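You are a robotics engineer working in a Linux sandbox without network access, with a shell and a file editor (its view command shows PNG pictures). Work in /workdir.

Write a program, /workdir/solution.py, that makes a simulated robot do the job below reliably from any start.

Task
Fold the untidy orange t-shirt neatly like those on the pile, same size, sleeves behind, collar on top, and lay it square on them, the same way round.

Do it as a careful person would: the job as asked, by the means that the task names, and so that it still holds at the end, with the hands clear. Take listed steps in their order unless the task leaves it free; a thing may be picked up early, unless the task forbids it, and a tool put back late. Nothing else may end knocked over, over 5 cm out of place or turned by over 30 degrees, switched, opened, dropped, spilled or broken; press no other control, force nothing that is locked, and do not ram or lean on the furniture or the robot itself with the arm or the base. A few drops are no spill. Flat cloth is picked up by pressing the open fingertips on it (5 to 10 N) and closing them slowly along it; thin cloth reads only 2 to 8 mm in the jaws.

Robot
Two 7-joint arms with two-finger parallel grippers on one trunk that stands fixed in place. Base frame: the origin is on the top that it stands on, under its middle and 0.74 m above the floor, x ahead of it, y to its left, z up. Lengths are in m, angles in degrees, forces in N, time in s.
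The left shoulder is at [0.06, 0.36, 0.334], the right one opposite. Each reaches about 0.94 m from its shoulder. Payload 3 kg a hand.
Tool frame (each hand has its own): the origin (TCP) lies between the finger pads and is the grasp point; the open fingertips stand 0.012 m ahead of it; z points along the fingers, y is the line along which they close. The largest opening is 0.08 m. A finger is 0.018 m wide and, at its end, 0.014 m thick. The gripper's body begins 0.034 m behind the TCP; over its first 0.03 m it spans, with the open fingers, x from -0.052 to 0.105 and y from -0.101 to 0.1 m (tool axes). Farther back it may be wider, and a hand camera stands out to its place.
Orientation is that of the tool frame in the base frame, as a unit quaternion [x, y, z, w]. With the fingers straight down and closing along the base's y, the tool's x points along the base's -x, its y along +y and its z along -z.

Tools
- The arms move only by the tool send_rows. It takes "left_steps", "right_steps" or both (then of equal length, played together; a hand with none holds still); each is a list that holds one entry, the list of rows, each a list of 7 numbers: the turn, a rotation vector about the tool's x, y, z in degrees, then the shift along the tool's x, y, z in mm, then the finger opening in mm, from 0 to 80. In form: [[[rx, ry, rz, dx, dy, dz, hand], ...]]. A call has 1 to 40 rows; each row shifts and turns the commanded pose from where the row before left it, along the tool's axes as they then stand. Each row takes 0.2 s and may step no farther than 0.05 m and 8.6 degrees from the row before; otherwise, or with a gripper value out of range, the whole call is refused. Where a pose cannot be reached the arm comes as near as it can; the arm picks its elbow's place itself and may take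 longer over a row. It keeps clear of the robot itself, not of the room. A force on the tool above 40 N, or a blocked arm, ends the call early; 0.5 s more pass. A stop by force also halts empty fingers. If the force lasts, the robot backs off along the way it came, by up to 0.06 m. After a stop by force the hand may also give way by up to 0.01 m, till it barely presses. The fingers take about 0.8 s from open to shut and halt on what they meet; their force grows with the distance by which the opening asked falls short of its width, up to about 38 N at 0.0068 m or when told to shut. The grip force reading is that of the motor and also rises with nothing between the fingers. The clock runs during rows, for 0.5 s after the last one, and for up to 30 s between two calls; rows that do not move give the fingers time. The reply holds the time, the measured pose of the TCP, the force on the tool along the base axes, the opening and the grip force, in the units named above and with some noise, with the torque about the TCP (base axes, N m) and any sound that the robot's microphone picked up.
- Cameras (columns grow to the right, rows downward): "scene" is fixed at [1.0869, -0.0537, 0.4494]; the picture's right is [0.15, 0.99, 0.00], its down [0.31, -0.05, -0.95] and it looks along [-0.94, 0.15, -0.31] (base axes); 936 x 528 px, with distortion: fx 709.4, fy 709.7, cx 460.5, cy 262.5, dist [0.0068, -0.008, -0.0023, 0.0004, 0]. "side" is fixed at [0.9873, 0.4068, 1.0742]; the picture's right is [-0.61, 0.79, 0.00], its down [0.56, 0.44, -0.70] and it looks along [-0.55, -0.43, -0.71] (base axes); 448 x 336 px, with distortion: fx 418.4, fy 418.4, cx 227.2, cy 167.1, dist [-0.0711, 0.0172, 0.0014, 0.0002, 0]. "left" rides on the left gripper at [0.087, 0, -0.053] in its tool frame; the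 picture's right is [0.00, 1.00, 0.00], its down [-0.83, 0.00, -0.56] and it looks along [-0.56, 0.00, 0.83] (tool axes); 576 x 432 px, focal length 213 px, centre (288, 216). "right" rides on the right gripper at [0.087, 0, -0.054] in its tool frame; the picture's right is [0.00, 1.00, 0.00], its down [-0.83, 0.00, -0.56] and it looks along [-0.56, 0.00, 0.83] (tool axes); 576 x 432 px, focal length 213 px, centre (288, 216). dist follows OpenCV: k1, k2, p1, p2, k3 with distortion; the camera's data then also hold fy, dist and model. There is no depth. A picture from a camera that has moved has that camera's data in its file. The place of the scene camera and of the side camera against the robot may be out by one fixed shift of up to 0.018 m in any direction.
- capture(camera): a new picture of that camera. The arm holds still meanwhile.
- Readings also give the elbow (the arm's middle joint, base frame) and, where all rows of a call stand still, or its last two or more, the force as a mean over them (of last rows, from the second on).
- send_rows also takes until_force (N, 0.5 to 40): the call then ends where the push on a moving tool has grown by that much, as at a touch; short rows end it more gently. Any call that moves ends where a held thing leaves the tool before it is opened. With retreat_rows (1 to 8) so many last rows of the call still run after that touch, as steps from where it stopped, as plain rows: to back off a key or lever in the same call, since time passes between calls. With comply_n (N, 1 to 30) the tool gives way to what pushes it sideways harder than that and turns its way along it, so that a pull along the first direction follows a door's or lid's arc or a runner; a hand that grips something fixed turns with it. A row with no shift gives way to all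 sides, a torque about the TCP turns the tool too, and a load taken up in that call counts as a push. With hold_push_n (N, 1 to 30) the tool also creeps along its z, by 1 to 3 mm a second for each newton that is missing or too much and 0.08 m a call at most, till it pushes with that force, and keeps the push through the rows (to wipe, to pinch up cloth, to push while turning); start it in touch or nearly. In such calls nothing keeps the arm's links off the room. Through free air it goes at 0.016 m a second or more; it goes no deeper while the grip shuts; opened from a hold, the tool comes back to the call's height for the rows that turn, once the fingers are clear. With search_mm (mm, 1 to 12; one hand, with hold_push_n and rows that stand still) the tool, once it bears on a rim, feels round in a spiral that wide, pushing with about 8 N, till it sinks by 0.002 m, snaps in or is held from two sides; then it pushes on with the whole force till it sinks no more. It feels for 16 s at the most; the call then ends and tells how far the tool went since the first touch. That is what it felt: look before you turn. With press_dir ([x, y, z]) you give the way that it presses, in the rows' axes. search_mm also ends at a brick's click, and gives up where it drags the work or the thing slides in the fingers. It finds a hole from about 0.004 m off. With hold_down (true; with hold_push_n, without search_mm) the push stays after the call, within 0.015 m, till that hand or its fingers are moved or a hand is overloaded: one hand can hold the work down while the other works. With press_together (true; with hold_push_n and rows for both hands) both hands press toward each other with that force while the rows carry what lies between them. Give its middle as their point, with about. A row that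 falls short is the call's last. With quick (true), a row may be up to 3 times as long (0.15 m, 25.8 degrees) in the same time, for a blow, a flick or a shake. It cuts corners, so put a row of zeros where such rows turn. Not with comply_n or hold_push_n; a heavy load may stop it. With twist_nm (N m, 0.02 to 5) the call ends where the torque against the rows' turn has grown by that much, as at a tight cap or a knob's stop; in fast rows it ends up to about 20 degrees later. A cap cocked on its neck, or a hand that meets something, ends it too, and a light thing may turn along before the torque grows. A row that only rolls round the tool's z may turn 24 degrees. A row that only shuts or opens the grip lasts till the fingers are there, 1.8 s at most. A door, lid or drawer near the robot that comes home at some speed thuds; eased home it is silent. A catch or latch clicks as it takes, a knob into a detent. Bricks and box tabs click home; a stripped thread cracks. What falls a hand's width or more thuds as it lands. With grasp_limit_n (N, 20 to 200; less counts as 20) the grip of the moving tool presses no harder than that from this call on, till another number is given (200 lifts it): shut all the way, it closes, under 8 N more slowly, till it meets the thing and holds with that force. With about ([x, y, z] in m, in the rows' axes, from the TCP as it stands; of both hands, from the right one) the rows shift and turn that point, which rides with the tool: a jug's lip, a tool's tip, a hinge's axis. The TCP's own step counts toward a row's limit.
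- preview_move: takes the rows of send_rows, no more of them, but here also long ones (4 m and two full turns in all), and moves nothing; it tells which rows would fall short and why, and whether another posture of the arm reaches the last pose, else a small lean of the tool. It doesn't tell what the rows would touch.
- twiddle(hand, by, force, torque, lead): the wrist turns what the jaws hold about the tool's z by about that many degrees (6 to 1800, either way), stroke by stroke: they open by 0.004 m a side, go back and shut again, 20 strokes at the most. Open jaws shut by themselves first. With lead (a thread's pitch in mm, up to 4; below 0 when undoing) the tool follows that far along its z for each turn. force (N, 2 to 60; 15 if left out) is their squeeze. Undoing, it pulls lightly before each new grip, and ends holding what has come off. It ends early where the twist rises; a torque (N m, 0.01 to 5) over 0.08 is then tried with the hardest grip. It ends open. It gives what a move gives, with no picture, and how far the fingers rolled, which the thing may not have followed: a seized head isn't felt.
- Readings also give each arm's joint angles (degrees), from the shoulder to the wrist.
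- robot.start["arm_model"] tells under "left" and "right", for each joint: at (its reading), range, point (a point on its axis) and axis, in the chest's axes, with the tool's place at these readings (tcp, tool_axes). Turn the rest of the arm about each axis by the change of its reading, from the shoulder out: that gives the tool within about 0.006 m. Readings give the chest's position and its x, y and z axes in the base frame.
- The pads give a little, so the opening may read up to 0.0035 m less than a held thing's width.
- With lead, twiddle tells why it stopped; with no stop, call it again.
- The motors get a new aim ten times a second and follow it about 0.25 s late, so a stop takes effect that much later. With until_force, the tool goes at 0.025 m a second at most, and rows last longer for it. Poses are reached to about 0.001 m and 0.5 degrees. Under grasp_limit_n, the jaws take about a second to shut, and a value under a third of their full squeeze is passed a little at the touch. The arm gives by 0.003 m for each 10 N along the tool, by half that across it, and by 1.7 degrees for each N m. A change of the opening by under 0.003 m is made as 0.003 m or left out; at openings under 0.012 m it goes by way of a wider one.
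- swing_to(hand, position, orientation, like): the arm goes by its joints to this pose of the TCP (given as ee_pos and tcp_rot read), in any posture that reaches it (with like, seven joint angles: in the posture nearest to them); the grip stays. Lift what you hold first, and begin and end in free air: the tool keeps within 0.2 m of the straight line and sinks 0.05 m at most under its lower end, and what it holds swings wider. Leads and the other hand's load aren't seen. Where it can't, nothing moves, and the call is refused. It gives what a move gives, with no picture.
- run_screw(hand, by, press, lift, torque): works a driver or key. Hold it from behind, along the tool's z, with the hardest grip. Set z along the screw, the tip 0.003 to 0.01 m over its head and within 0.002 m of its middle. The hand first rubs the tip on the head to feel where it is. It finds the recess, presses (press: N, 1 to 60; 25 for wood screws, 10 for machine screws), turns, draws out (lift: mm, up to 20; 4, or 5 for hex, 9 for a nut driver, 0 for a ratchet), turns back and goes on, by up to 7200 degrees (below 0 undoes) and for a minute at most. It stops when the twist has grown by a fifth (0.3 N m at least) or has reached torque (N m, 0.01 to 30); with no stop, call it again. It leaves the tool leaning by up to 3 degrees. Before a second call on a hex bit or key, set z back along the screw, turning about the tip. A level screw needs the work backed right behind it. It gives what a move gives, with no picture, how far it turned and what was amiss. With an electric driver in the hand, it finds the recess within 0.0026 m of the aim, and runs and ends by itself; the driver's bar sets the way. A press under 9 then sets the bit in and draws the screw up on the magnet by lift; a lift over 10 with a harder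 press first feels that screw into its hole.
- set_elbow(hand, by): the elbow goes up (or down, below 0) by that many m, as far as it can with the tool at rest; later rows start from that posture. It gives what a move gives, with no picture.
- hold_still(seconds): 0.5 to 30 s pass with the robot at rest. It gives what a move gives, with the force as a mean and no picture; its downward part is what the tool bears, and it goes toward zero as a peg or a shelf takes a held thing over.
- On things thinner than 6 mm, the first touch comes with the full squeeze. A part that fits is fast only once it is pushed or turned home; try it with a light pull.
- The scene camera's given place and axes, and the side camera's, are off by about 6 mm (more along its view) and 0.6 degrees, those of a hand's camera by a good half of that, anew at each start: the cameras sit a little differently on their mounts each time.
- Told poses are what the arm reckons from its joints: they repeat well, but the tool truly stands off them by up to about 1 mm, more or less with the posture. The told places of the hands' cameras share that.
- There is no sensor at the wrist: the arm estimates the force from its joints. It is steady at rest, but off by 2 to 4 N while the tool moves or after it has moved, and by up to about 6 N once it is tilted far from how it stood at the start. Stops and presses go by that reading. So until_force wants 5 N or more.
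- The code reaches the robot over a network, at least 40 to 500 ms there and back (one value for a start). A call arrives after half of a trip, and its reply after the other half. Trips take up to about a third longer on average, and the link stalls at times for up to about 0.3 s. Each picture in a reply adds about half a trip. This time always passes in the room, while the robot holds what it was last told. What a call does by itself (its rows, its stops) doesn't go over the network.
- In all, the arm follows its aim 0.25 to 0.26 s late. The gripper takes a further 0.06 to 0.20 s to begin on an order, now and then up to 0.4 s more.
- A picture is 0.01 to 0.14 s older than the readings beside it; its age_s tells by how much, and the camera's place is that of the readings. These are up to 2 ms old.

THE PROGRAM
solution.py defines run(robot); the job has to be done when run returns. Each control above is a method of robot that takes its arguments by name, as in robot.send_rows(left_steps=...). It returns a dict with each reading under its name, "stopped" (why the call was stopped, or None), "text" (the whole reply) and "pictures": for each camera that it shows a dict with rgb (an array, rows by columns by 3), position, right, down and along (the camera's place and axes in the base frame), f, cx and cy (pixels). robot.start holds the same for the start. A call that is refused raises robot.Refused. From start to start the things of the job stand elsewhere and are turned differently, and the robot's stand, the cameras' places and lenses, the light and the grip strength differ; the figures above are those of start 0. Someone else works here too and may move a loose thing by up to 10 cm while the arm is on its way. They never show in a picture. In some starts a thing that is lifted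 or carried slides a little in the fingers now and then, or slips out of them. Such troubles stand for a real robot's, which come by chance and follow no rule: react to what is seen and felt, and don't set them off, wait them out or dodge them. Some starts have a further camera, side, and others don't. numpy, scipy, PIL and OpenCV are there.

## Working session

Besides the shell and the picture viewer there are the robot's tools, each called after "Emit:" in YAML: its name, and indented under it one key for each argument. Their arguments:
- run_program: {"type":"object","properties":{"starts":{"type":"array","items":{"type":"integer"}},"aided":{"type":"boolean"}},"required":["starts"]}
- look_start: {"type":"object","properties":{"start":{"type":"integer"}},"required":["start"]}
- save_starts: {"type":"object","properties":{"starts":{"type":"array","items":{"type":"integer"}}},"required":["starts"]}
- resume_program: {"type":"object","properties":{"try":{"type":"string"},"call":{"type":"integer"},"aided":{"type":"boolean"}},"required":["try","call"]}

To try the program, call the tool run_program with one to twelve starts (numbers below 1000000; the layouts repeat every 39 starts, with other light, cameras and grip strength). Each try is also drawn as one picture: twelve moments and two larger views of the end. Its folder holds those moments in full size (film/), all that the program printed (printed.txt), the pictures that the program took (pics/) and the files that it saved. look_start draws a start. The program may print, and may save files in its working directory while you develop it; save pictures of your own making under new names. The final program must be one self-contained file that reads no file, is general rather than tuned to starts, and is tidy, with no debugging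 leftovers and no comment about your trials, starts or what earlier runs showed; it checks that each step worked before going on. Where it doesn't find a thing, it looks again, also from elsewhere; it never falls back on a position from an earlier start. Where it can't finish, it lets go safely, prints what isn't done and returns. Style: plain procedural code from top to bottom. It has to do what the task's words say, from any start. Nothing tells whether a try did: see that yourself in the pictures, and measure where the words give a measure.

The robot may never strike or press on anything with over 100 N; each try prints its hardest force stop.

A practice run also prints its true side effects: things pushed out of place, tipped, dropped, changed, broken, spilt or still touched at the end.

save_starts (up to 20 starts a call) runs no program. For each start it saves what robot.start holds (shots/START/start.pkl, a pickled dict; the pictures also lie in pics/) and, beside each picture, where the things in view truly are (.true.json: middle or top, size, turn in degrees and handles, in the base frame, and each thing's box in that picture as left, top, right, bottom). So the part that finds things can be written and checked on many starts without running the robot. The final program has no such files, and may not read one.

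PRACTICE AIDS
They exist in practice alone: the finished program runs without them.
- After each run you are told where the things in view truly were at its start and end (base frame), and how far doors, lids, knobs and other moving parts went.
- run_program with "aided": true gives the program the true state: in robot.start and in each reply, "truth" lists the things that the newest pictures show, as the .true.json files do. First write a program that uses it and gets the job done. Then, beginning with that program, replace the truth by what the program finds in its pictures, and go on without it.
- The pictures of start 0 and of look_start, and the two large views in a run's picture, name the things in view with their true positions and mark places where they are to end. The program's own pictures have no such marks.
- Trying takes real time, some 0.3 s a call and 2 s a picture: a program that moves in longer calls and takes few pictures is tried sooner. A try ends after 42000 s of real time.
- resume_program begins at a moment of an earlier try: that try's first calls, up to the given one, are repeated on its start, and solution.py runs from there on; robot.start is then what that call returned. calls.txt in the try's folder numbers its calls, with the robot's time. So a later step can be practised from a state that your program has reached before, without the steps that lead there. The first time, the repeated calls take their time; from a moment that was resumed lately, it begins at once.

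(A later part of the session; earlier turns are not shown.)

```bash
cd /workdir; cat dev/s.py dev/u.py dev/k.py dev/fake.py; ls keep/010_start2; cat keep/010_start2/log.txt | cut -c1-260 | head -120
```

```text
# s.py RUN starts regex cols width [ortho x0 x1 y0 y1 z]  -> v/a.png
import sys;sys.path.insert(0,'/workdir/dev')
from u import *
import re
run,starts,pat,cols,w=sys.argv[1],sys.argv[2],sys.argv[3],int(sys.argv[4]),int(sys.argv[5])
b=list(map(float,sys.argv[6:]))
ds=sorted(glob.glob(f'/workdir/runs/{run}_*'),key=lambda s:int(re.search(r'start(\d+)',s).group(1)))
ims=[]
for d in ds:
    k=re.search(r'start(\d+)',d).group(1)
    if starts!='-' and k not in starts.split(','): continue
    for f in sorted(glob.glob(d+'/s[0-9]*.png')):
        n=os.path.basename(f)[:-4]
        if not re.search(pat,n): continue
        if len(b)==5: im=ortho(load(f),b[4],b[0:2],b[2:4],(b[3]-b[2])/w)
        elif len(b)==4:
            p=load(f); c=project(p,np.array(b[:3])); r=p['f']*b[3]/((np.array(b[:3])-p['position'])@p['along']); s=w/(2*r)
            im=cv2.warpAffine(p['rgb'][:,:,::-1],np.array([[s,0,w/2-s*c[0]],[0,s,w*3/8-s*c[1]]]),(w,w*3//4),flags=cv2.INTER_CUBIC)
        else:
            im=cv2.imread(f); im=cv2.resize(im,(w,w*im.shape[0]//im.shape[1]),interpolation=cv2.INTER_AREA)
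        cv2.putText(im,k+' '+n[1:],(25,30),0,0.5,(0,255,0),1); ims.append(im)
sheet(ims,cols,'/workdir/v/a.png'); print(len(ims))
import json,cv2,numpy as np,glob,os,sys
def load(path):
    path=path.replace('.png','')
    d=json.load(open(path+'.json')); d={k:(np.array(v) if isinstance(v,list) else v) for k,v in d.items()}
    d['rgb']=cv2.imread(path+'.png')[:,:,::-1].copy(); return d
def project(p,P):
    d=P-p['position']; z=d@p['along']; z=np.where(z>1e-3,z,np.nan); x=d@p['right']/z; y=d@p['down']/z
    if 'dist' in p:
        k1,k2,p1,p2,k3=p['dist']; r=x*x+y*y; g=1+k1*r+k2*r*r
        x,y=x*g+2*p1*x*y+p2*(r+2*x*x),y*g+p1*(r+2*y*y)+2*p2*x*y
    return np.nan_to_num(np.stack([p['cx']+p['f']*x,p['cy']+p.get('fy',p['f'])*y],-1),nan=-99)
def ortho(p,z=0.005,x=(-0.05,0.65),y=(-0.45,0.6),res=0.001,grid=True):
    X,Y=np.meshgrid(np.arange(*x,res),np.arange(*y,res),indexing='ij')
    uv=project(p,np.stack([X,Y,X*0+z],-1)).astype(np.float32)-0.5
    im=cv2.remap(p['rgb'],uv[...,0],uv[...,1],cv2.INTER_CUBIC)[:,:,::-1].copy()
    if grid:
        for a in np.arange(np.ceil(x[0]*10),x[1]*10)/10:
            cv2.putText(im,'%.1f'%a,(0,int((a-x[0])/res)+4),0,0.4,(0,255,255),1)
            for b in np.arange(np.ceil(y[0]*10),y[1]*10)/10:
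                cv2.drawMarker(im,(int(round((b-y[0])/res)),int(round((a-x[0])/res))),(255,255,0),cv2.MARKER_CROSS,6,1)
                cv2.putText(im,'%.1f'%b,(int((b-y[0])/res)-10,12),0,0.4,(0,255,255),1)
    return im
def sheet(ims,cols,out,w=None):
    if w: ims=[cv2.resize(i,(w,int(i.shape[0]*w/i.shape[1])),interpolation=cv2.INTER_AREA) for i in ims]
    H=max(i.shape[0] for i in ims);W=max(i.shape[1] for i in ims)
    rows=-(-len(ims)//cols); o=np.zeros((rows*H,cols*W,3),np.uint8)
    for k,i in enumerate(ims): o[k//cols*H:k//cols*H+i.shape[0],k%cols*W:k%cols*W+i.shape[1]]=i
    cv2.imwrite(out,o)
import sys;sys.path.insert(0,'/workdir/dev')
from u import *
exec(open('/workdir/dev/base.py').read().replace('def print','def xprint'))
def room(h,p,R):
    v=np.array([0.06,0.36 if h=='left' else -0.36,0.334])-p; z=R.apply([0,0,1]); a=v@z
    return np.hypot(np.sqrt(v@v-a*a)-0.088,a+0.207)
def shirt(k):
    for f in glob.glob(f'/workdir/shots/{k}/pics/*.true.json'):
        t=json.load(open(f)); t=t if isinstance(t,list) else t.get('things',t)
        s=[a for a in t if a['name']=='orange t-shirt']
        if s: return s[0]
if __name__=='__main__':
  for k in range(39):
    c=np.array(shirt(k)['own_corners'])[:,:2]
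    u = unit(c[1] - c[0]); n = np.array([u[1], -u[0]]); a = np.degrees(np.arctan2(n[1], n[0]))
    g1 = c[0] + 0.015 * u + 0.015 * n; g2 = c[1] - 0.014 * u + 0.005 * n
    t2=next((t for t in range(0,70) if room('left',np.array([*g2,0.015]),down(a-90,t))>0.228),99)
    t1=next((t for t in range(0,70) if room('right',np.array([*g1,0.015]),down(a+90,t))>0.228),99)
    print(k,round(a),g1.round(3),g2.round(3),'r2',np.linalg.norm(g2-[.06,.36]).round(3),'tilt',t1,t2,'wrist gap',round(np.linalg.norm(g2-g1)-0.207*(np.sin(np.radians(t1))+np.sin(np.radians(t2))),3))
# dry run: checks row limits and python errors only
import pickle,sys,numpy as np,json,os
from scipy.spatial.transform import Rotation as Rot
class Robot:
    class Refused(Exception): pass
    def __init__(s,k):
        s.start=pickle.load(open(f'/workdir/shots/{k}/start.pkl','rb')); s.st=dict(s.start); s.st['pictures']={}; s.st['text']=''; s.st['stopped']=None
        s.truth=json.load(open(f'/workdir/shots/{k}/pics/000_scene.true.json'))['things']; s.t=0
    def send_rows(s,left_steps=None,right_steps=None,**o):
        n=0
        for h,st in (('left',left_steps),('right',right_steps)):
            if st is None: continue
            p=np.array(s.st[h+'_ee_pos']); r=Rot.from_quat(s.st[h+'_tcp_rot']); assert 1<=len(st[0])<=40; assert n in (0,len(st[0])); n=len(st[0])
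            for row in st[0]:
                assert np.linalg.norm(row[:3])<=8.6,row; assert np.linalg.norm(row[3:6])<=50,row
                p=p+r.apply(np.array(row[3:6])/1000); r=r*Rot.from_rotvec(row[:3],degrees=True)
            s.st[h+'_ee_pos']=p.round(4).tolist(); s.st[h+'_tcp_rot']=r.as_quat().tolist(); s.st[h+'_width']=max(row[6]/1000,0.003)
        s.t+=0.2*n+0.7; s.st['clock']=s.t
        return dict(s.st)
    def preview_move(s,**k): return dict(text='every row is in reach')
    def capture(s,camera):
        r=dict(s.st); r['pictures']=s.start['pictures']; r['truth']=s.truth
        return r
os.makedirs('/tmp/fk',exist_ok=True); os.chdir('/tmp/fk'); open('log.txt','w').close()
g={}; exec(open('/workdir/solution.py').read(),g)
r=Robot(int(sys.argv[1])); g['run'](r); print('ok',r.t); print(''.join(open('log.txt').readlines()[-8:]))
log.txt
s01_first_left.json
s01_first_left.png
s02_first_right.json
s02_first_right.png
s03_hemdown_right.json
s03_hemdown_right.png
s04_hemdown_left.json
s04_hemdown_left.png
s05_hemshut_right.json
s05_hemshut_right.png
s06_hemshut_left.json
s06_hemshut_left.png
s07_laid_right.json
s07_laid_right.png
s08_wiped_right.json
s08_wiped_right.png
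s09_side-1down_right.json
s09_side-1down_right.png
s10_side-1down_left.json
s10_side-1down_left.png
s11_side-1shut_right.json
s11_side-1shut_right.png
s12_side-1shut_left.json
s12_side-1shut_left.png
s13_over_right.json
s13_over_right.png
s14_over_left.json
s14_over_left.png
s15_folded-1_right.json
s15_folded-1_right.png
s16_side1down_left.json
s16_side1down_left.png
s17_side1down_right.json
s17_side1down_right.png
s18_side1shut_left.json
s18_side1shut_left.png
s19_side1shut_right.json
s19_side1shut_right.png
s20_over_left.json
s20_over_left.png
s21_over_right.json
s21_over_right.png
s22_folded1_right.json
s22_folded1_right.png
s23_strip_scene.json
s23_strip_scene.png
s24_halvedown_left.json
s24_halvedown_left.png
s25_halvedown_right.json
s25_halvedown_right.png
s26_halveshut_left.json
s26_halveshut_left.png
s27_halveshut_right.json
s27_halveshut_right.png
s28_up_scene.json
s28_up_scene.png
s29_over_left.json
s29_over_left.png
s30_over_scene.json
s30_over_scene.png
s31_packet_right.json
s31_packet_right.png
s32_packet_scene.json
s32_packet_scene.png
s33_lastdown_left.json
s33_lastdown_left.png
s34_lastshut_left.json
s34_lastshut_left.png
s35_carry_scene.json
s35_carry_scene.png
s36_carry_right.json
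s36_carry_right.png
s37_above_scene.json
s37_above_scene.png
s38_above_right.json
s38_above_right.png
s39_touch_right.json
s39_touch_right.png
s40_half_right.json
s40_half_right.png
s41_end_right.json
s41_end_right.png
s42_free_right.json
s42_free_right.png
s43_done_left.json
s43_done_left.png
s44_done_scene.json
s44_done_scene.png
2 {'look': True, 'follow': 1, 'wipe': (0, 0.005), 'fold': 0.091, 'side': (0.006, 30, 0.001, 0.8, 15), 'hem_s': 0.05, 'fwd': 30, 'halve': (0.01, 34, 0.0015, 0.018, 0), 'last': (0.015, 45, 0.004, -7), 'lay': (45, -0.1, 0.26)}
    truth {'centre': [0.229, -0.015, 0.006], 'top_z': 0.021, 'own_corners': [[0.19, -0.063, 0.013], [0.24, 0.255, 0.013], [0.203, -0.027, 0.017], [0.302, -0.053, 0.021]], 'lies_open': 0.6, 'neck': [0.122, -0.169, 0.002]}
yaw 20.0 tilt 26
0 0 0 every row is in reach
# hem down t=9.4 real=67 
    r [0.2065, -0.0509, 0.0165] e [0.3, -0.5, 2.5] F [-1.7, -1.4, 6.3] w 0.034 0.1 [55, 19, 1, 161, -36, 0, 11]
    l [0.2428, 0.2409, 0.0166] e [0.0, 0.5, 0.1] F [0.4, -0.1, 0.3] w 0.04 0.0 [18, 13, 15, 168, -50, 28, 5]
    truth {'centre': [0.229, -0.015, 0.005], 'top_z': 0.021, 'own_corners': [[0.19, -0.064, 0.008], [0.24, 0.255, 0.013], [0.204, -0.029, 0.011], [0.302, -0.053, 0.021]], 'lies_open': 0.6, 'neck': [0.122, -0.169, 0.002]}
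# hem shut t=12.9 real=241 
    r [0.2066, -0.0503, 0.0166] e [0.4, 0.1, 2.6] F [-1.5, 0.2, 5.7] w 0.004 24.1 [55, 19, 1, 160, -37, 1, 11]
    l [0.2429, 0.2409, 0.0167] e [0.1, 0.5, 0.2] F [0.3, -0.2, 0.4] w 0.003 23.7 [18, 13, 15, 168, -50, 28, 5]
    truth {'centre': [0.226, -0.014, 0.006], 'top_z': 0.026, 'own_corners': [[0.203, -0.065, 0.009], [0.24, 0.253, 0.019], [0.207, -0.026, 0.018], [0.291, -0.051, 0.021]], 'lies_open': 0.57, 'neck': [0.119, -0.163, 0.002]}
# laid t=25.3 real=641 
    l [0.1446, 0.1463, 0.025] e [-0.4, -0.2, 1.0] F [0.6, 0.9, -0.6] w 0.003 24.0 [37, 11, 26, 170, 24, 21, -50]
    r [0.1449, -0.1478, 0.0238] e [-0.1, -1.3, -0.2] F [-0.2, -1.4, -2.2] w 0.0037 23.5 [24, 12, 36, 170, 14, 20, -44]
# off t=28.2 real=697 
    l [0.195, 0.1466, 0.0947] e [0.0, 0.1, 0.7] F [1.7, 0.2, -2.2] w 0.03 0.0 [28, -3, 23, 164, 21, 48, -58]
    r [0.1951, -0.1475, 0.094] e [0.1, -1.0, 0.0] F [0.7, -0.2, -1.9] w 0.0297 0.1 [12, -4, 40, 164, 22, 48, -59]
# laid t=31.6 real=708 
    l [0.4695, 0.4225, 0.3305] e [-0.5, 2.5, 0.5] F [0.8, 0.5, -2.0] w 0.0795 0.1 [-7, -1, 0, 118, -4, 97, -6]
    r [0.4702, 0.0007, 0.3295] e [0.2, 0.7, -0.5] F [0.6, 0.5, -1.9] w 0.08 0.2 [4, 21, 36, 95, 9, 95, 39]
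    truth {'centre': [0.343, 0.004, 0.003], 'top_z': 0.026, 'own_corners': [[0.125, -0.163, 0.009], [0.114, 0.15, 0.01], [0.445, 0.18, 0.021], [0.471, -0.171, 0.025]], 'lies_open': 0.94, 'neck': [0.541, 0.014, -0.001]}
frame [0.1164, -0.0096] 2.4463 0.9746
# wiped t=38.5 real=766 
    l [0.3798, 0.2539, 0.1099] e [-0.7, 2.0, -0.1] F [1.8, -0.3, -2.3] w 0.0 19.1 [34, -1, -9, 158, -35, 41, -32]
    r [0.4024, -0.2475, 0.11] e [0.6, 0.1, 0.0] F [0.7, -2.2, -1.8] w 0.0 18.7 [11, 2, 13, 155, -39, 40, -35]
# wiped t=42.1 real=776 
    l [0.4691, 0.4217, 0.3297] e [-0.9, 1.7, -0.3] F [1.5, -0.6, -2.3] w 0.08 0.0 [16, -1, -22, 118, -4, 97, -6]
    r [0.4696, -0.0, 0.3299] e [-0.4, -0.0, -0.1] F [0.3, -0.5, -0.4] w 0.0795 0.1 [18, 18, 19, 95, 14, 96, 35]
    truth {'centre': [0.341, 0.003, 0.003], 'top_z': 0.021, 'own_corners': [[0.125, -0.163, 0.009], [0.114, 0.15, 0.01], [0.434, 0.252, 0.005], [0.463, -0.238, 0.009]], 'lies_open': 0.99, 'neck': [0.539, 0.013, 0.0]}
frame [0.1158, -0.0096] 2.2712 0.971 tip [0.3243, 0.2544]
# side-1 down t=50.8 real=817 
    r [0.4463, -0.2426, 0.0173] e [0.7, -0.4, 1.4] F [-1.0, -0.9, 2.8] w 0.03 0.0 [5, 28, 9, 133, 2, 49, 10]
    l [0.1717, -0.1619, 0.0149] e [-0.2, -0.4, 1.9] F [0.7, 1.4, 2.6] w 0.0295 0.7 [71, 33, 6, 128, -10, 20, -91]
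    truth {'centre': [0.341, 0.003, 0.003], 'top_z': 0.021, 'own_corners': [[0.124, -0.163, 0.01], [0.114, 0.15, 0.01], [0.434, 0.252, 0.005], [0.464, -0.239, 0.008]], 'lies_open': 1.0, 'neck': [0.539, 0.013, 0.0]}
# side-1 shut t=54.0 real=877 
    r [0.4461, -0.2266, 0.0173] e [1.0, 0.6, 1.4] F [0.8, -1.3, 3.2] w 0.0018 24.2 [6, 29, 10, 132, 2, 49, 12]
    l [0.1714, -0.1473, 0.0148] e [0.1, -0.8, 1.8] F [-1.0, -0.8, 3.5] w 0.0022 23.9 [70, 31, 6, 131, -11, 18, -91]
    truth {'centre': [0.341, -0.001, 0.003], 'top_z': 0.017, 'own_corners': [[0.128, -0.162, 0.013], [0.111, 0.148, 0.01], [0.435, 0.247, 0.005], [0.465, -0.231, 0.003]], 'lies_open': 0.98, 'neck': [0.539, 0.008, 0.0]}
# over t=58.0 real=949 
    l [0.1668, -0.0441, 0.0313] e [-0.5, 0.2, -0.7] F [0.2, -0.5, -0.7] w 0.0022 23.9 [69, 22, 6, 141, -12, 32, -91]
    r [0.4341, 0.058, 0.0329] e [0.3, 0.2, 0.9] F [-0.3, 1.2, -0.3] w 0.0018 23.5 [19, 41, 23, 111, 18, 48, 18]
    truth {'centre': [0.339, 0.033, 0.005], 'top_z': 0.031, 'own_corners': [[0.119, -0.042, 0.027], [0.111, 0.148, 0.01], [0.435, 0.247, 0.005], [0.452, 0.059, 0.017]], 'lies_open': 0.73, 'neck': [0.539, 0.008, 0.0]}
    truth {'centre': [0.339, 0.033, 0.005], 'top_z': 0.031, 'own_corners': [[0.119, -0.042, 0.027], [0.111, 0.148, 0.01], [0.435, 0.247, 0.005], [0.453, 0.059, 0.017]], 'lies_open': 0.73, 'neck': [0.539, 0.008, 0.0]}
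# folded-1 t=72.1 real=1078 
    l [0.4689, 0.421, 0.3298] e [-1.1, 1.0, -0.2] F [0.4, -0.5, 0.3] w 0.08 0.0 [14, -1, -21, 118, -4, 97, -5]
    r [0.4691, -0.0005, 0.3307] e [-0.9, -0.5, 0.7] F [0.3, 0.5, -0.4] w 0.08 0.0 [16, 18, 21, 96, 14, 95, 36]
    truth {'centre': [0.339, 0.033, 0.005], 'top_z': 0.028, 'own_corners': [[0.119, -0.026, 0.021], [0.111, 0.148, 0.01], [0.435, 0.247, 0.005], [0.442, 0.073, 0.019]], 'lies_open': 0.73, 'neck': [0.539, 0.008, 0.0]}
frame [0.1135, -0.014] 2.234 0.956 tip [0.3195, 0.2518]
# side1 down t=80.9 real=1120 
    l [0.4193, 0.2405, 0.0171] e [-0.1, -0.4, 1.2] F [-0.1, 0.8, 3.5] w 0.0302 0.0 [25, 26, -9, 137, 18, 48, 3]
    r [0.1583, 0.1421, 0.0146] e [0.8, 0.3, 1.6] F [-0.1, -3.1, 7.5] w 0.031 1.1 [51, 34, 23, 130, -36, 22, -77]
    truth {'centre': [0.339, 0.033, 0.005], 'top_z': 0.028, 'own_corners': [[0.119, -0.026, 0.021], [0.11, 0.148, 0.01], [0.435, 0.247, 0.004], [0.442, 0.073, 0.019]], 'lies_open': 0.73, 'neck': [0.539, 0.008, 0.0]}
# side1 shut t=88.7 real=1245 
    l [0.4201, 0.2262, 0.0173] e [0.2, 0.3, 1.4] F [0.5, 2.9, 1.7] w 0.0025 23.7 [26, 26, -8, 136, 18, 48, 4]
    r [0.1588, 0.1279, 0.0152] e [0.7, 1.1, 2.2] F [-0.4, 0.0, 4.9] w 0.0025 24.0 [50, 33, 23, 133, -37, 20, -76]
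    truth {'centre': [0.338, 0.037, 0.005], 'top_z': 0.027, 'own_corners': [[0.117, -0.021, 0.02], [0.122, 0.15, 0.01], [0.43, 0.227, 0.012], [0.44, 0.078, 0.018]], 'lies_open': 0.71, 'neck': [0.538, 0.013, 0.0]}
# over t=92.6 real=1322 
    l [0.4293, -0.0539, 0.0332] e [-1.5, -0.2, 1.2] F [1.4, -0.8, -0.2] w 0.0025 24.2 [36, 38, 5, 112, 36, 51, 10]
    r [0.1627, 0.024, 0.0317] e [0.7, -0.6, -0.3] F [1.5, -1.6, -0.1] w 0.0022 23.9 [42, 23, 29, 144, -30, 34, -83]
    truth {'centre': [0.338, -0.001, 0.008], 'top_z': 0.035, 'own_corners': [[0.116, -0.025, 0.02], [0.12, 0.037, 0.023], [0.44, -0.054, 0.028], [0.443, 0.057, 0.018]], 'lies_open': 0.46, 'neck': [0.538, 0.013, 0.0]}
# folded1 t=102.3 real=1396 
    l [0.4703, 0.4202, 0.331] e [0.3, 0.2, 1.0] F [1.0, 0.3, -2.2] w 0.08 0.0 [13, -1, -19, 118, -4, 97, -6]
    r [0.4714, 0.0004, 0.33] e [1.4, 0.4, 0.0] F [1.2, -0.8, -0.3] w 0.08 0.1 [7, 20, 31, 95, 11, 95, 38]
    truth {'centre': [0.338, -0.001, 0.007], 'top_z': 0.03, 'own_corners': [[0.116, -0.025, 0.02], [0.118, 0.016, 0.023], [0.438, -0.07, 0.027], [0.443, 0.057, 0.018]], 'lies_open': 0.46, 'neck': [0.538, 0.013, 0.0]}
strip [0.1072, -0.0119] 2.25 0.1587 0.4404
# halve down t=108.9 real=1458 
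    l [0.1151, 0.0499, 0.017] e [0.3, 0.2, 3.5] F [0.4, 0.0, 2.6] w 0.0338 0.1 [82, 17, 3, 166, 19, -4, -22]
    r [0.1196, -0.0727, 0.0164] e [0.0, 0.1, 2.9] F [0.4, -1.9, 7.7] w 0.0338 0.1 [80, 16, -4, 170, -9, -7, -7]
    truth {'centre': [0.338, -0.001, 0.007], 'top_z': 0.03, 'own_corners': [[0.115, -0.026, 0.018], [0.117, 0.015, 0.021], [0.439, -0.07, 0.027], [0.443, 0.057, 0.018]], 'lies_open': 0.47, 'neck': [0.538, 0.013, 0.0]}
# halve shut t=111.1 real=1511 
    l [0.1154, 0.05, 0.0171] e [0.6, 0.3, 3.6] F [1.1, 0.8, 3.6] w 0.0032 24.0 [82, 17, 3, 166, 19, -4, -22]
    r [0.1195, -0.0718, 0.0168] e [-0.1, 1.0, 3.3] F [1.8, 0.5, 9.4] w 0.0032 24.1 [80, 16, -4, 170, -9, -6, -7]
    truth {'centre': [0.326, -0.004, 0.007], 'top_z': 0.029, 'own_corners': [[0.108, -0.03, 0.019], [0.105, 0.008, 0.024], [0.425, -0.073, 0.027], [0.431, 0.054, 0.018]], 'lies_open': 0.46, 'neck': [0.525, 0.008, 0.002]}
# up t=115.5 real=1638 
    l [0.2868, 0.0548, 0.1714] e [-0.5, -1.7, 3.7] F [0.3, -0.4, -1.9] w 0.0032 23.9 [56, -10, -5, 156, 7, 38, -42]
    r [0.2912, -0.0653, 0.1682] e [-0.9, 0.8, 0.5] F [0.5, -0.7, 0.3] w 0.0032 23.9 [12, -13, 40, 156, 22, 40, -59]
    truth {'centre': [0.358, -0.003, 0.035], 'top_z': 0.175, 'own_corners': [[0.309, -0.022, 0.166], [0.313, 0.021, 0.167], [0.425, -0.073, 0.027], [0.431, 0.054, 0.018]], 'lies_open': 0.3, 'neck': [0.525, 0.008, 0.002]}
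# over t=119.6 real=1741 
    l [0.494, 0.0633, 0.0457] e [-0.9, -1.4, 3.7] F [1.6, 1.4, -0.4] w 0.0032 23.8 [59, 29, -21, 138, 2, 4, -48]
    r [0.4992, -0.0571, 0.0422] e [-0.5, 0.8, 0.2] F [0.6, -1.1, -0.1] w 0.0032 23.8 [24, 29, 6, 131, -56, 12, -10]
    truth {'centre': [0.42, 0.0, 0.014], 'top_z': 0.051, 'own_corners': [[0.515, -0.013, 0.04], [0.516, 0.024, 0.044], [0.429, -0.075, 0.019], [0.432, 0.054, 0.015]], 'lies_open': 0.23, 'neck': [0.525, 0.008, 0.002]}
# packet t=127.2 real=1830 
    l [0.4709, 0.4168, 0.3355] e [0.9, -3.2, 5.5] F [0.9, -0.3, -1.4] w 0.0798 0.1 [49, -2, -54, 118, -5, 98, -4]
    r [0.5198, 0.0009, 0.2501] e [-0.2, 0.9, 0.1] F [-0.8, -0.4, 0.2] w 0.08 0.1 [15, 30, 21, 89, 9, 90, 34]
    truth {'centre': [0.421, 0.0, 0.013], 'top_z': 0.037, 'own_corners': [[0.536, -0.012, 0.003], [0.539, 0.025, 0.0], [0.428, -0.075, 0.02], [0.432, 0.054, 0.016]], 'lies_open': 0.24, 'neck': [0.525, 0.008, 0.002]}
packet [0.3209, -0.0077] 3.0 0.1692 0.2174
# last down t=134.9 real=1892 
    l [0.3365, -0.0076, 0.0206] e [0.6, -0.7, 0.2] F [0.8, 0.3, -0.2] w 0.0447 0.1 [76, 27, -17, 144, 13, 7, -39]
    truth {'centre': [0.421, 0.0, 0.012], 'top_z': 0.038, 'own_corners': [[0.536, -0.012, 0.003], [0.539, 0.025, 0.0], [0.427, -0.074, 0.021], [0.432, 0.055, 0.016]], 'lies_open': 0.24, 'neck': [0.525, 0.008, 0.002]}
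# last shut t=137.3 real=1971 
    l [0.3363, -0.0074, 0.0218] e [0.4, -0.5, 1.4] F [0.3, 1.4, 2.5] w 0.006 13.9 [76, 27, -18, 144, 13, 7, -39]
    truth {'centre': [0.416, -0.001, 0.012], 'top_z': 0.039, 'own_corners': [[0.529, -0.016, 0.003], [0.535, 0.024, 0.003], [0.424, -0.075, 0.022], [0.429, 0.054, 0.016]], 'lies_open': 0.23, 'neck': [0.522, 0.008, 0.002]}
# carry t=141.1 real=2091 
    l [0.4205, 0.0796, 0.3199] e [0.5, -0.4, -0.1] F [-0.6, -0.8, -2.3] w 0.0053 24.0 [65, -16, -26, 136, -8, 59, -45]
    truth {'centre': [0.422, 0.08, 0.221], 'top_z': 0.325, 'own_corners': [[0.435, 0.041, 0.109], [0.443, 0.097, 0.11], [0.403, 0.01, 0.206], [0.408, 0.134, 0.189]], 'lies_open': 0.08, 'neck': [0.437, 0.083, 0.105]}
    truth {'centre': [0.423, 0.08, 0.22], 'top_z': 0.325, 'own_corners': [[0.435, 0.042, 0.109], [0.446, 0.097, 0.11], [0.405, 0.01, 0.205], [0.411, 0.135, 0.189]], 'lies_open': 0.08, 'neck': [0.438, 0.083, 0.105]}
# above t=146.8 real=2220 
    l [0.2222, 0.4319, 0.3113] e [-0.8, -0.1, 1.3] F [2.9, 0.1, -1.7] w 0.005 23.9 [34, -49, -43, 154, -21, 113, -74]
    r [0.4194, 0.0808, 0.141] e [-0.6, 0.8, 1.0] F [0.9, 0.7, 0.9] w 0.08 0.0 [17, 21, 33, 130, 95, 19, -134]
    truth {'centre': [0.211, 0.433, 0.212], 'top_z': 0.317, 'own_corners': [[0.202, 0.402, 0.097], [0.229, 0.438, 0.099], [0.211, 0.367, 0.189], [0.204, 0.489, 0.183]], 'lies_open': 0.08, 'neck': [0.216, 0.438, 0.101]}
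    truth {'centre': [0.209, 0.433, 0.212], 'top_z': 0.317, 'own_corners': [[0.199, 0.402, 0.098], [0.225, 0.439, 0.099], [0.209, 0.367, 0.189], [0.201, 0.489, 0.183]], 'lies_open': 0.08, 'neck': [0.212, 0.438, 0.101]}
# touch t=149.2 real=2269 
    l [0.2227, 0.4315, 0.2619] e [-0.3, -0.5, 1.9] F [1.0, 0.4, -1.2] w 0.005 23.9 [35, -46, -48, 159, -24, 104, -74]
    truth {'centre': [0.209, 0.432, 0.163], 'top_z': 0.268, 'own_corners': [[0.196, 0.391, 0.052], [0.22, 0.44, 0.064], [0.207, 0.365, 0.141], [0.2, 0.488, 0.133]], 'lies_open': 0.08, 'neck': [0.21, 0.439, 0.06]}
# half t=151.9 real=2340 
    l [0.3426, 0.4322, 0.1809] e [-0.4, 0.2, 0.9] F [1.0, -0.2, -0.6] w 0.005 24.5 [61, -1, -71, 144, -8, 81, -95]
    truth {'centre': [0.277, 0.432, 0.111], 'top_z': 0.187, 'own_corners': [[0.203, 0.382, 0.045], [0.222, 0.447, 0.064], [0.26, 0.36, 0.095], [0.249, 0.495, 0.085]], 'lies_open': 0.18, 'neck': [0.197, 0.445, 0.032]}
# end t=154.3 real=2400 
    l [0.4223, 0.4317, 0.1007] e [-0.7, -0.3, 0.7] F [0.1, -0.1, -1.0] w 0.005 23.5 [43, 37, -51, 125, 16, 83, -115]
    truth {'centre': [0.33, 0.431, 0.082], 'top_z': 0.115, 'own_corners': [[0.229, 0.372, 0.068], [0.242, 0.446, 0.068], [0.31, 0.353, 0.083], [0.29, 0.496, 0.083]], 'lies_open': 0.23, 'neck': [0.215, 0.441, 0.064]}
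    truth {'centre': [0.33, 0.431, 0.079], 'top_z': 0.106, 'own_corners': [[0.229, 0.371, 0.067], [0.242, 0.446, 0.068], [0.309, 0.353, 0.082], [0.289, 0.496, 0.083]], 'lies_open': 0.24, 'neck': [0.214, 0.44, 0.064]}
# done t=161.6 real=2458 
    l [0.4324, 0.4317, 0.2711] e [-0.6, -0.3, 1.1] F [1.3, 1.5, -2.6] w 0.08 0.0 [83, 38, -99, 129, 21, 92, -35]
    r [0.4196, 0.0805, 0.141] e [-0.4, 0.5, 1.0] F [0.7, 0.5, -0.1] w 0.08 0.1 [17, 21, 33, 130, 94, 19, -134]
```

View /workdir/start0/pics/000_scene.png

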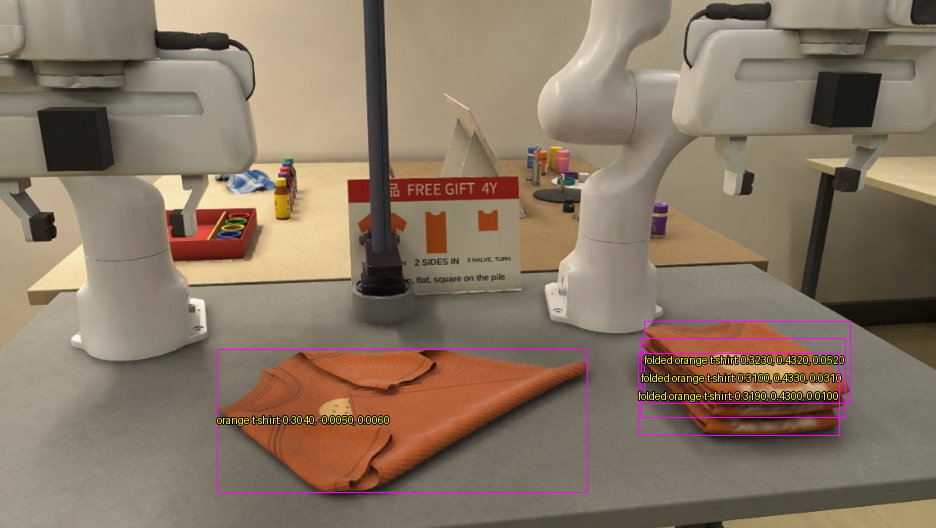

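```bash
cd /workdir; ls runs/010_start2 | head -8; python3 dev/s.py 010 - 's0._laid' 4 450 0.05 0.6 -0.33 0.33 0.003; cp v/a.png v/laid.png;  python3 dev/s.py 010 - 'first_right' 4 450 0.0 0.56 -0.35 0.40 0.006; cp v/a.png v/first.png
```

```text
calls.txt
film
film.png
log.txt
pics
printed.txt
s01_first_left.json
s01_first_left.png
12
12
```

View /workdir/v/laid.png

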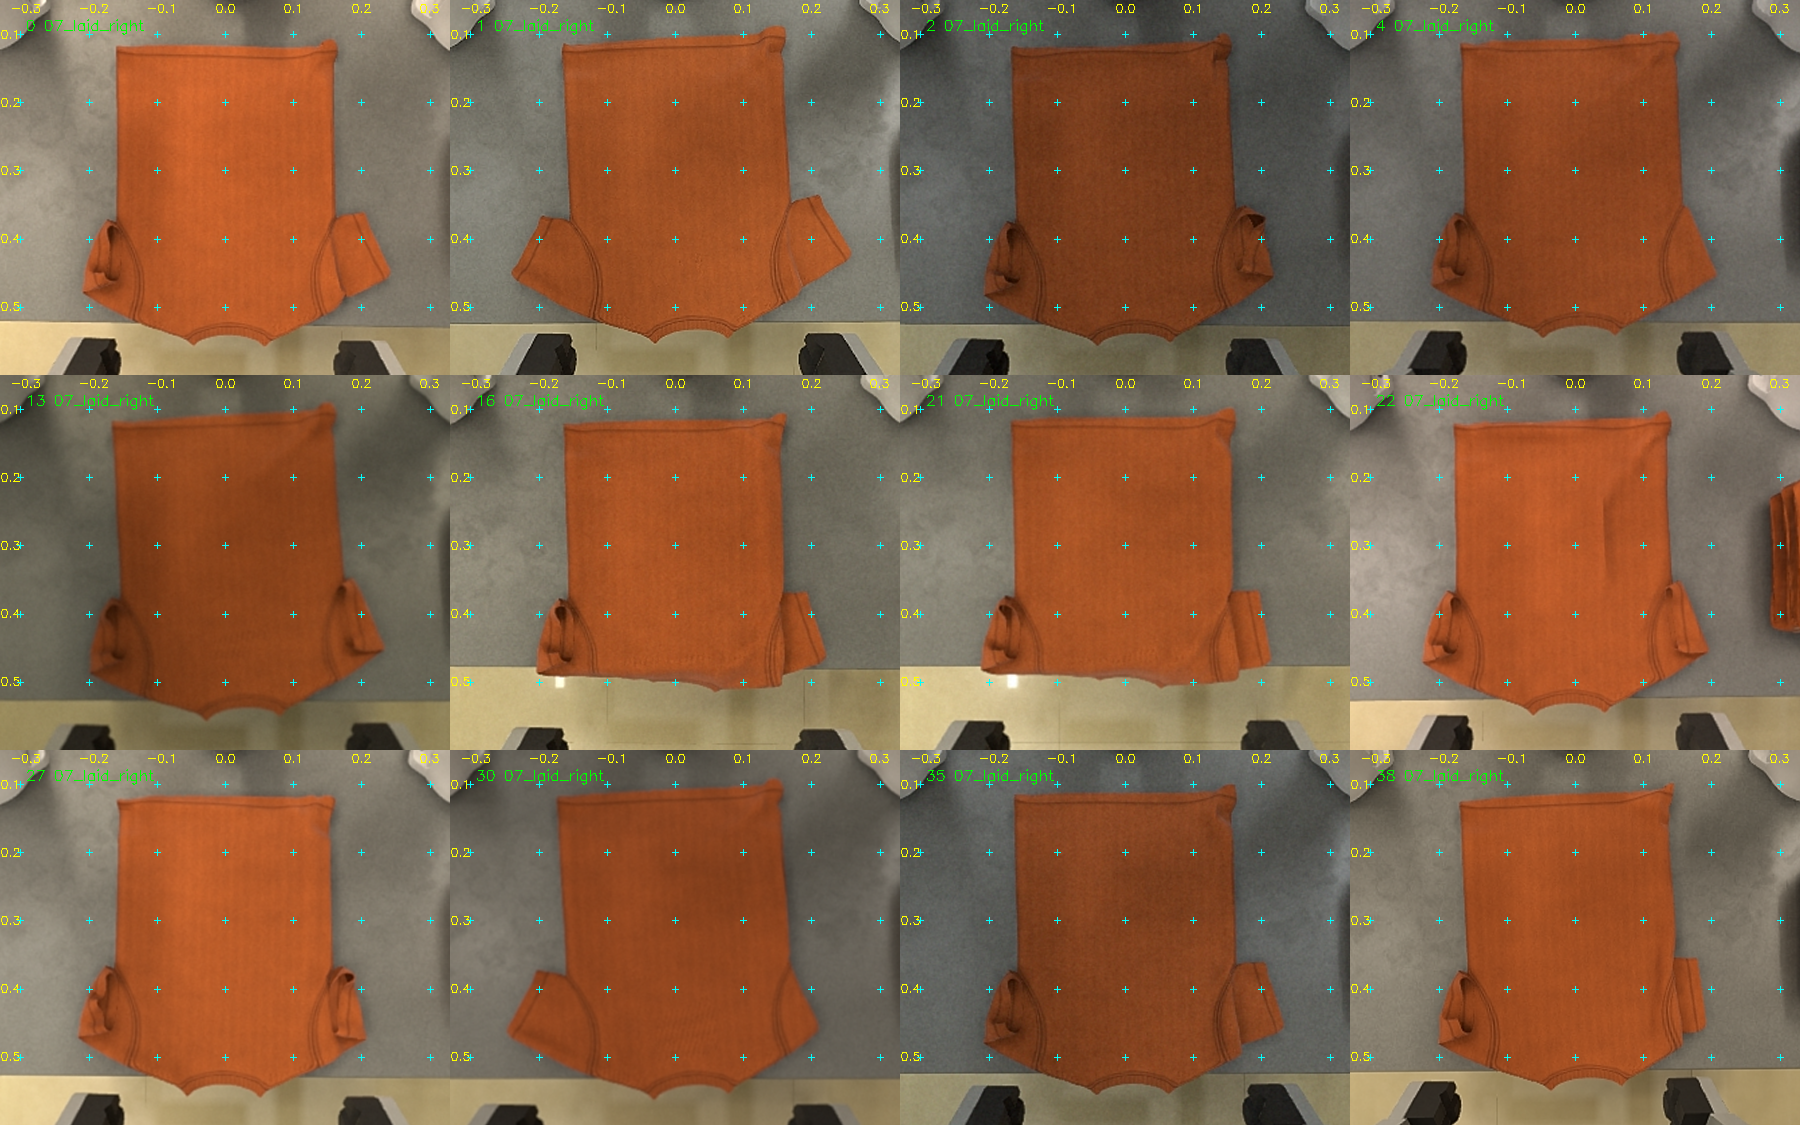

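View /workdir/v/first.png

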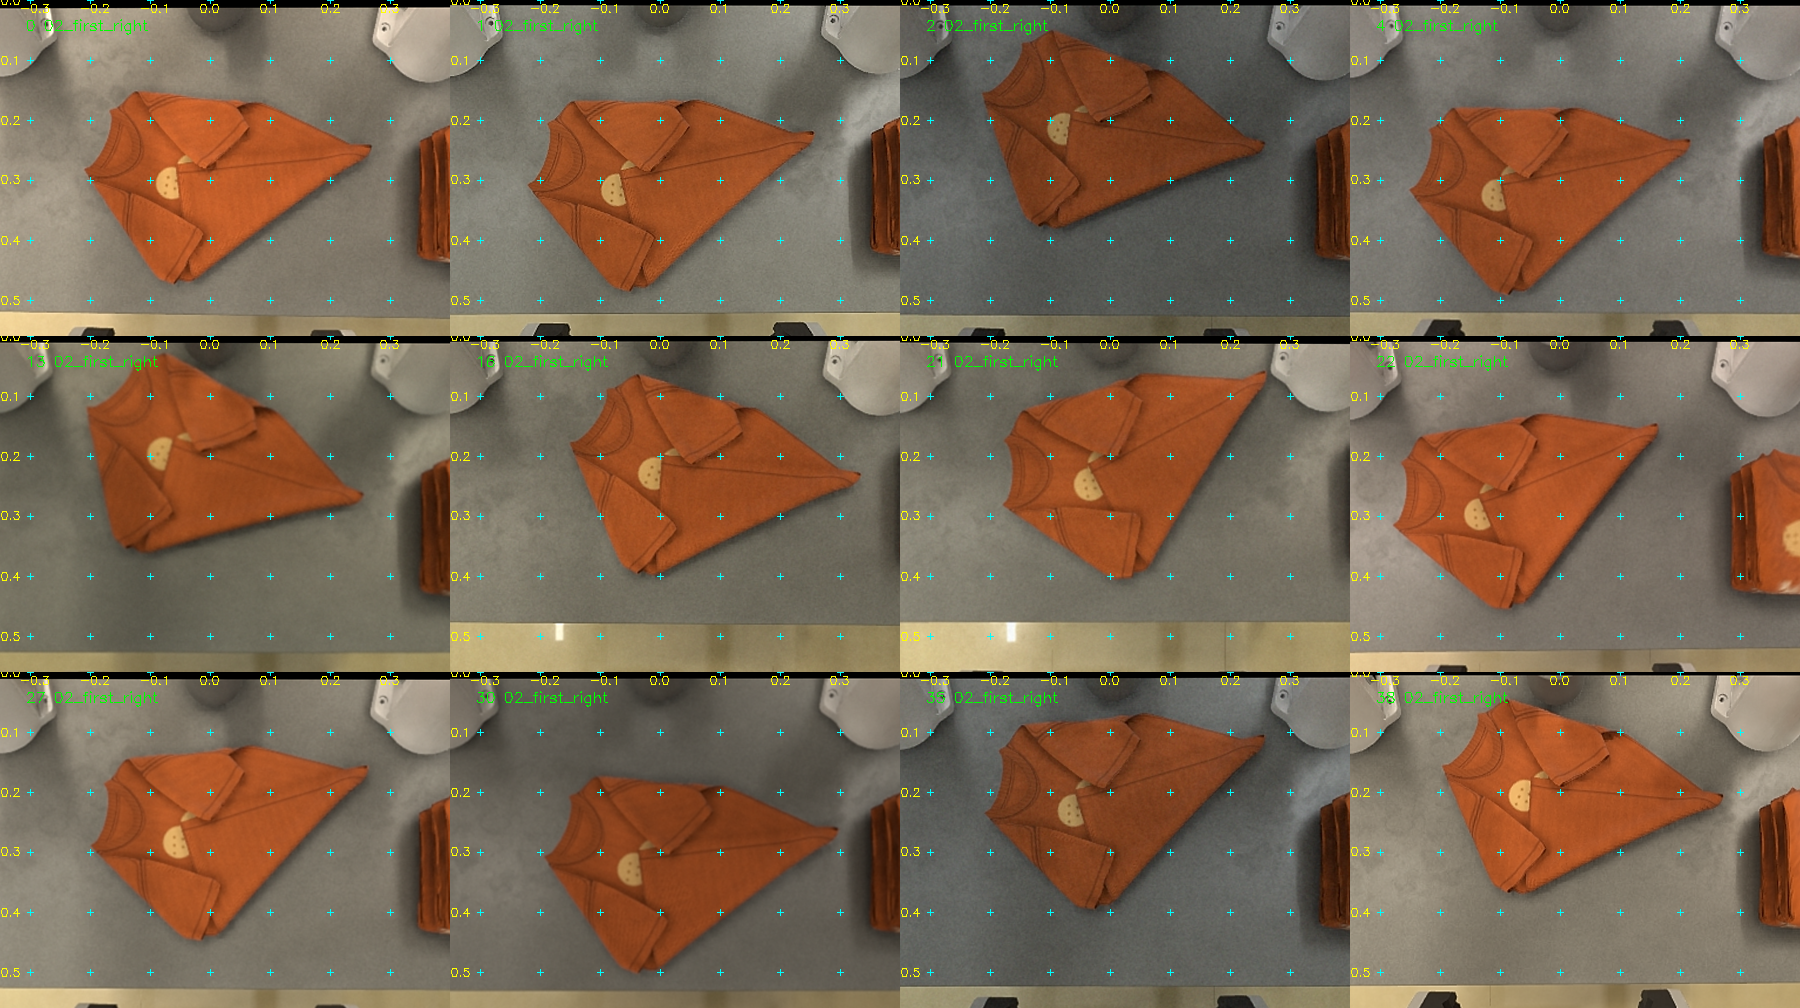

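```bash
cd /workdir; python3 dev/s.py 010 0,2,27 '(wiped|folded-1|folded1|packet)_right' 4 450 0.05 0.6 -0.3 0.3 0.006; cp v/a.png v/b.png;  python3 dev/s.py 010 0,2,27 '(above_right|half_right|free_right|done_left)' 4 480
```

```text
12
12
```

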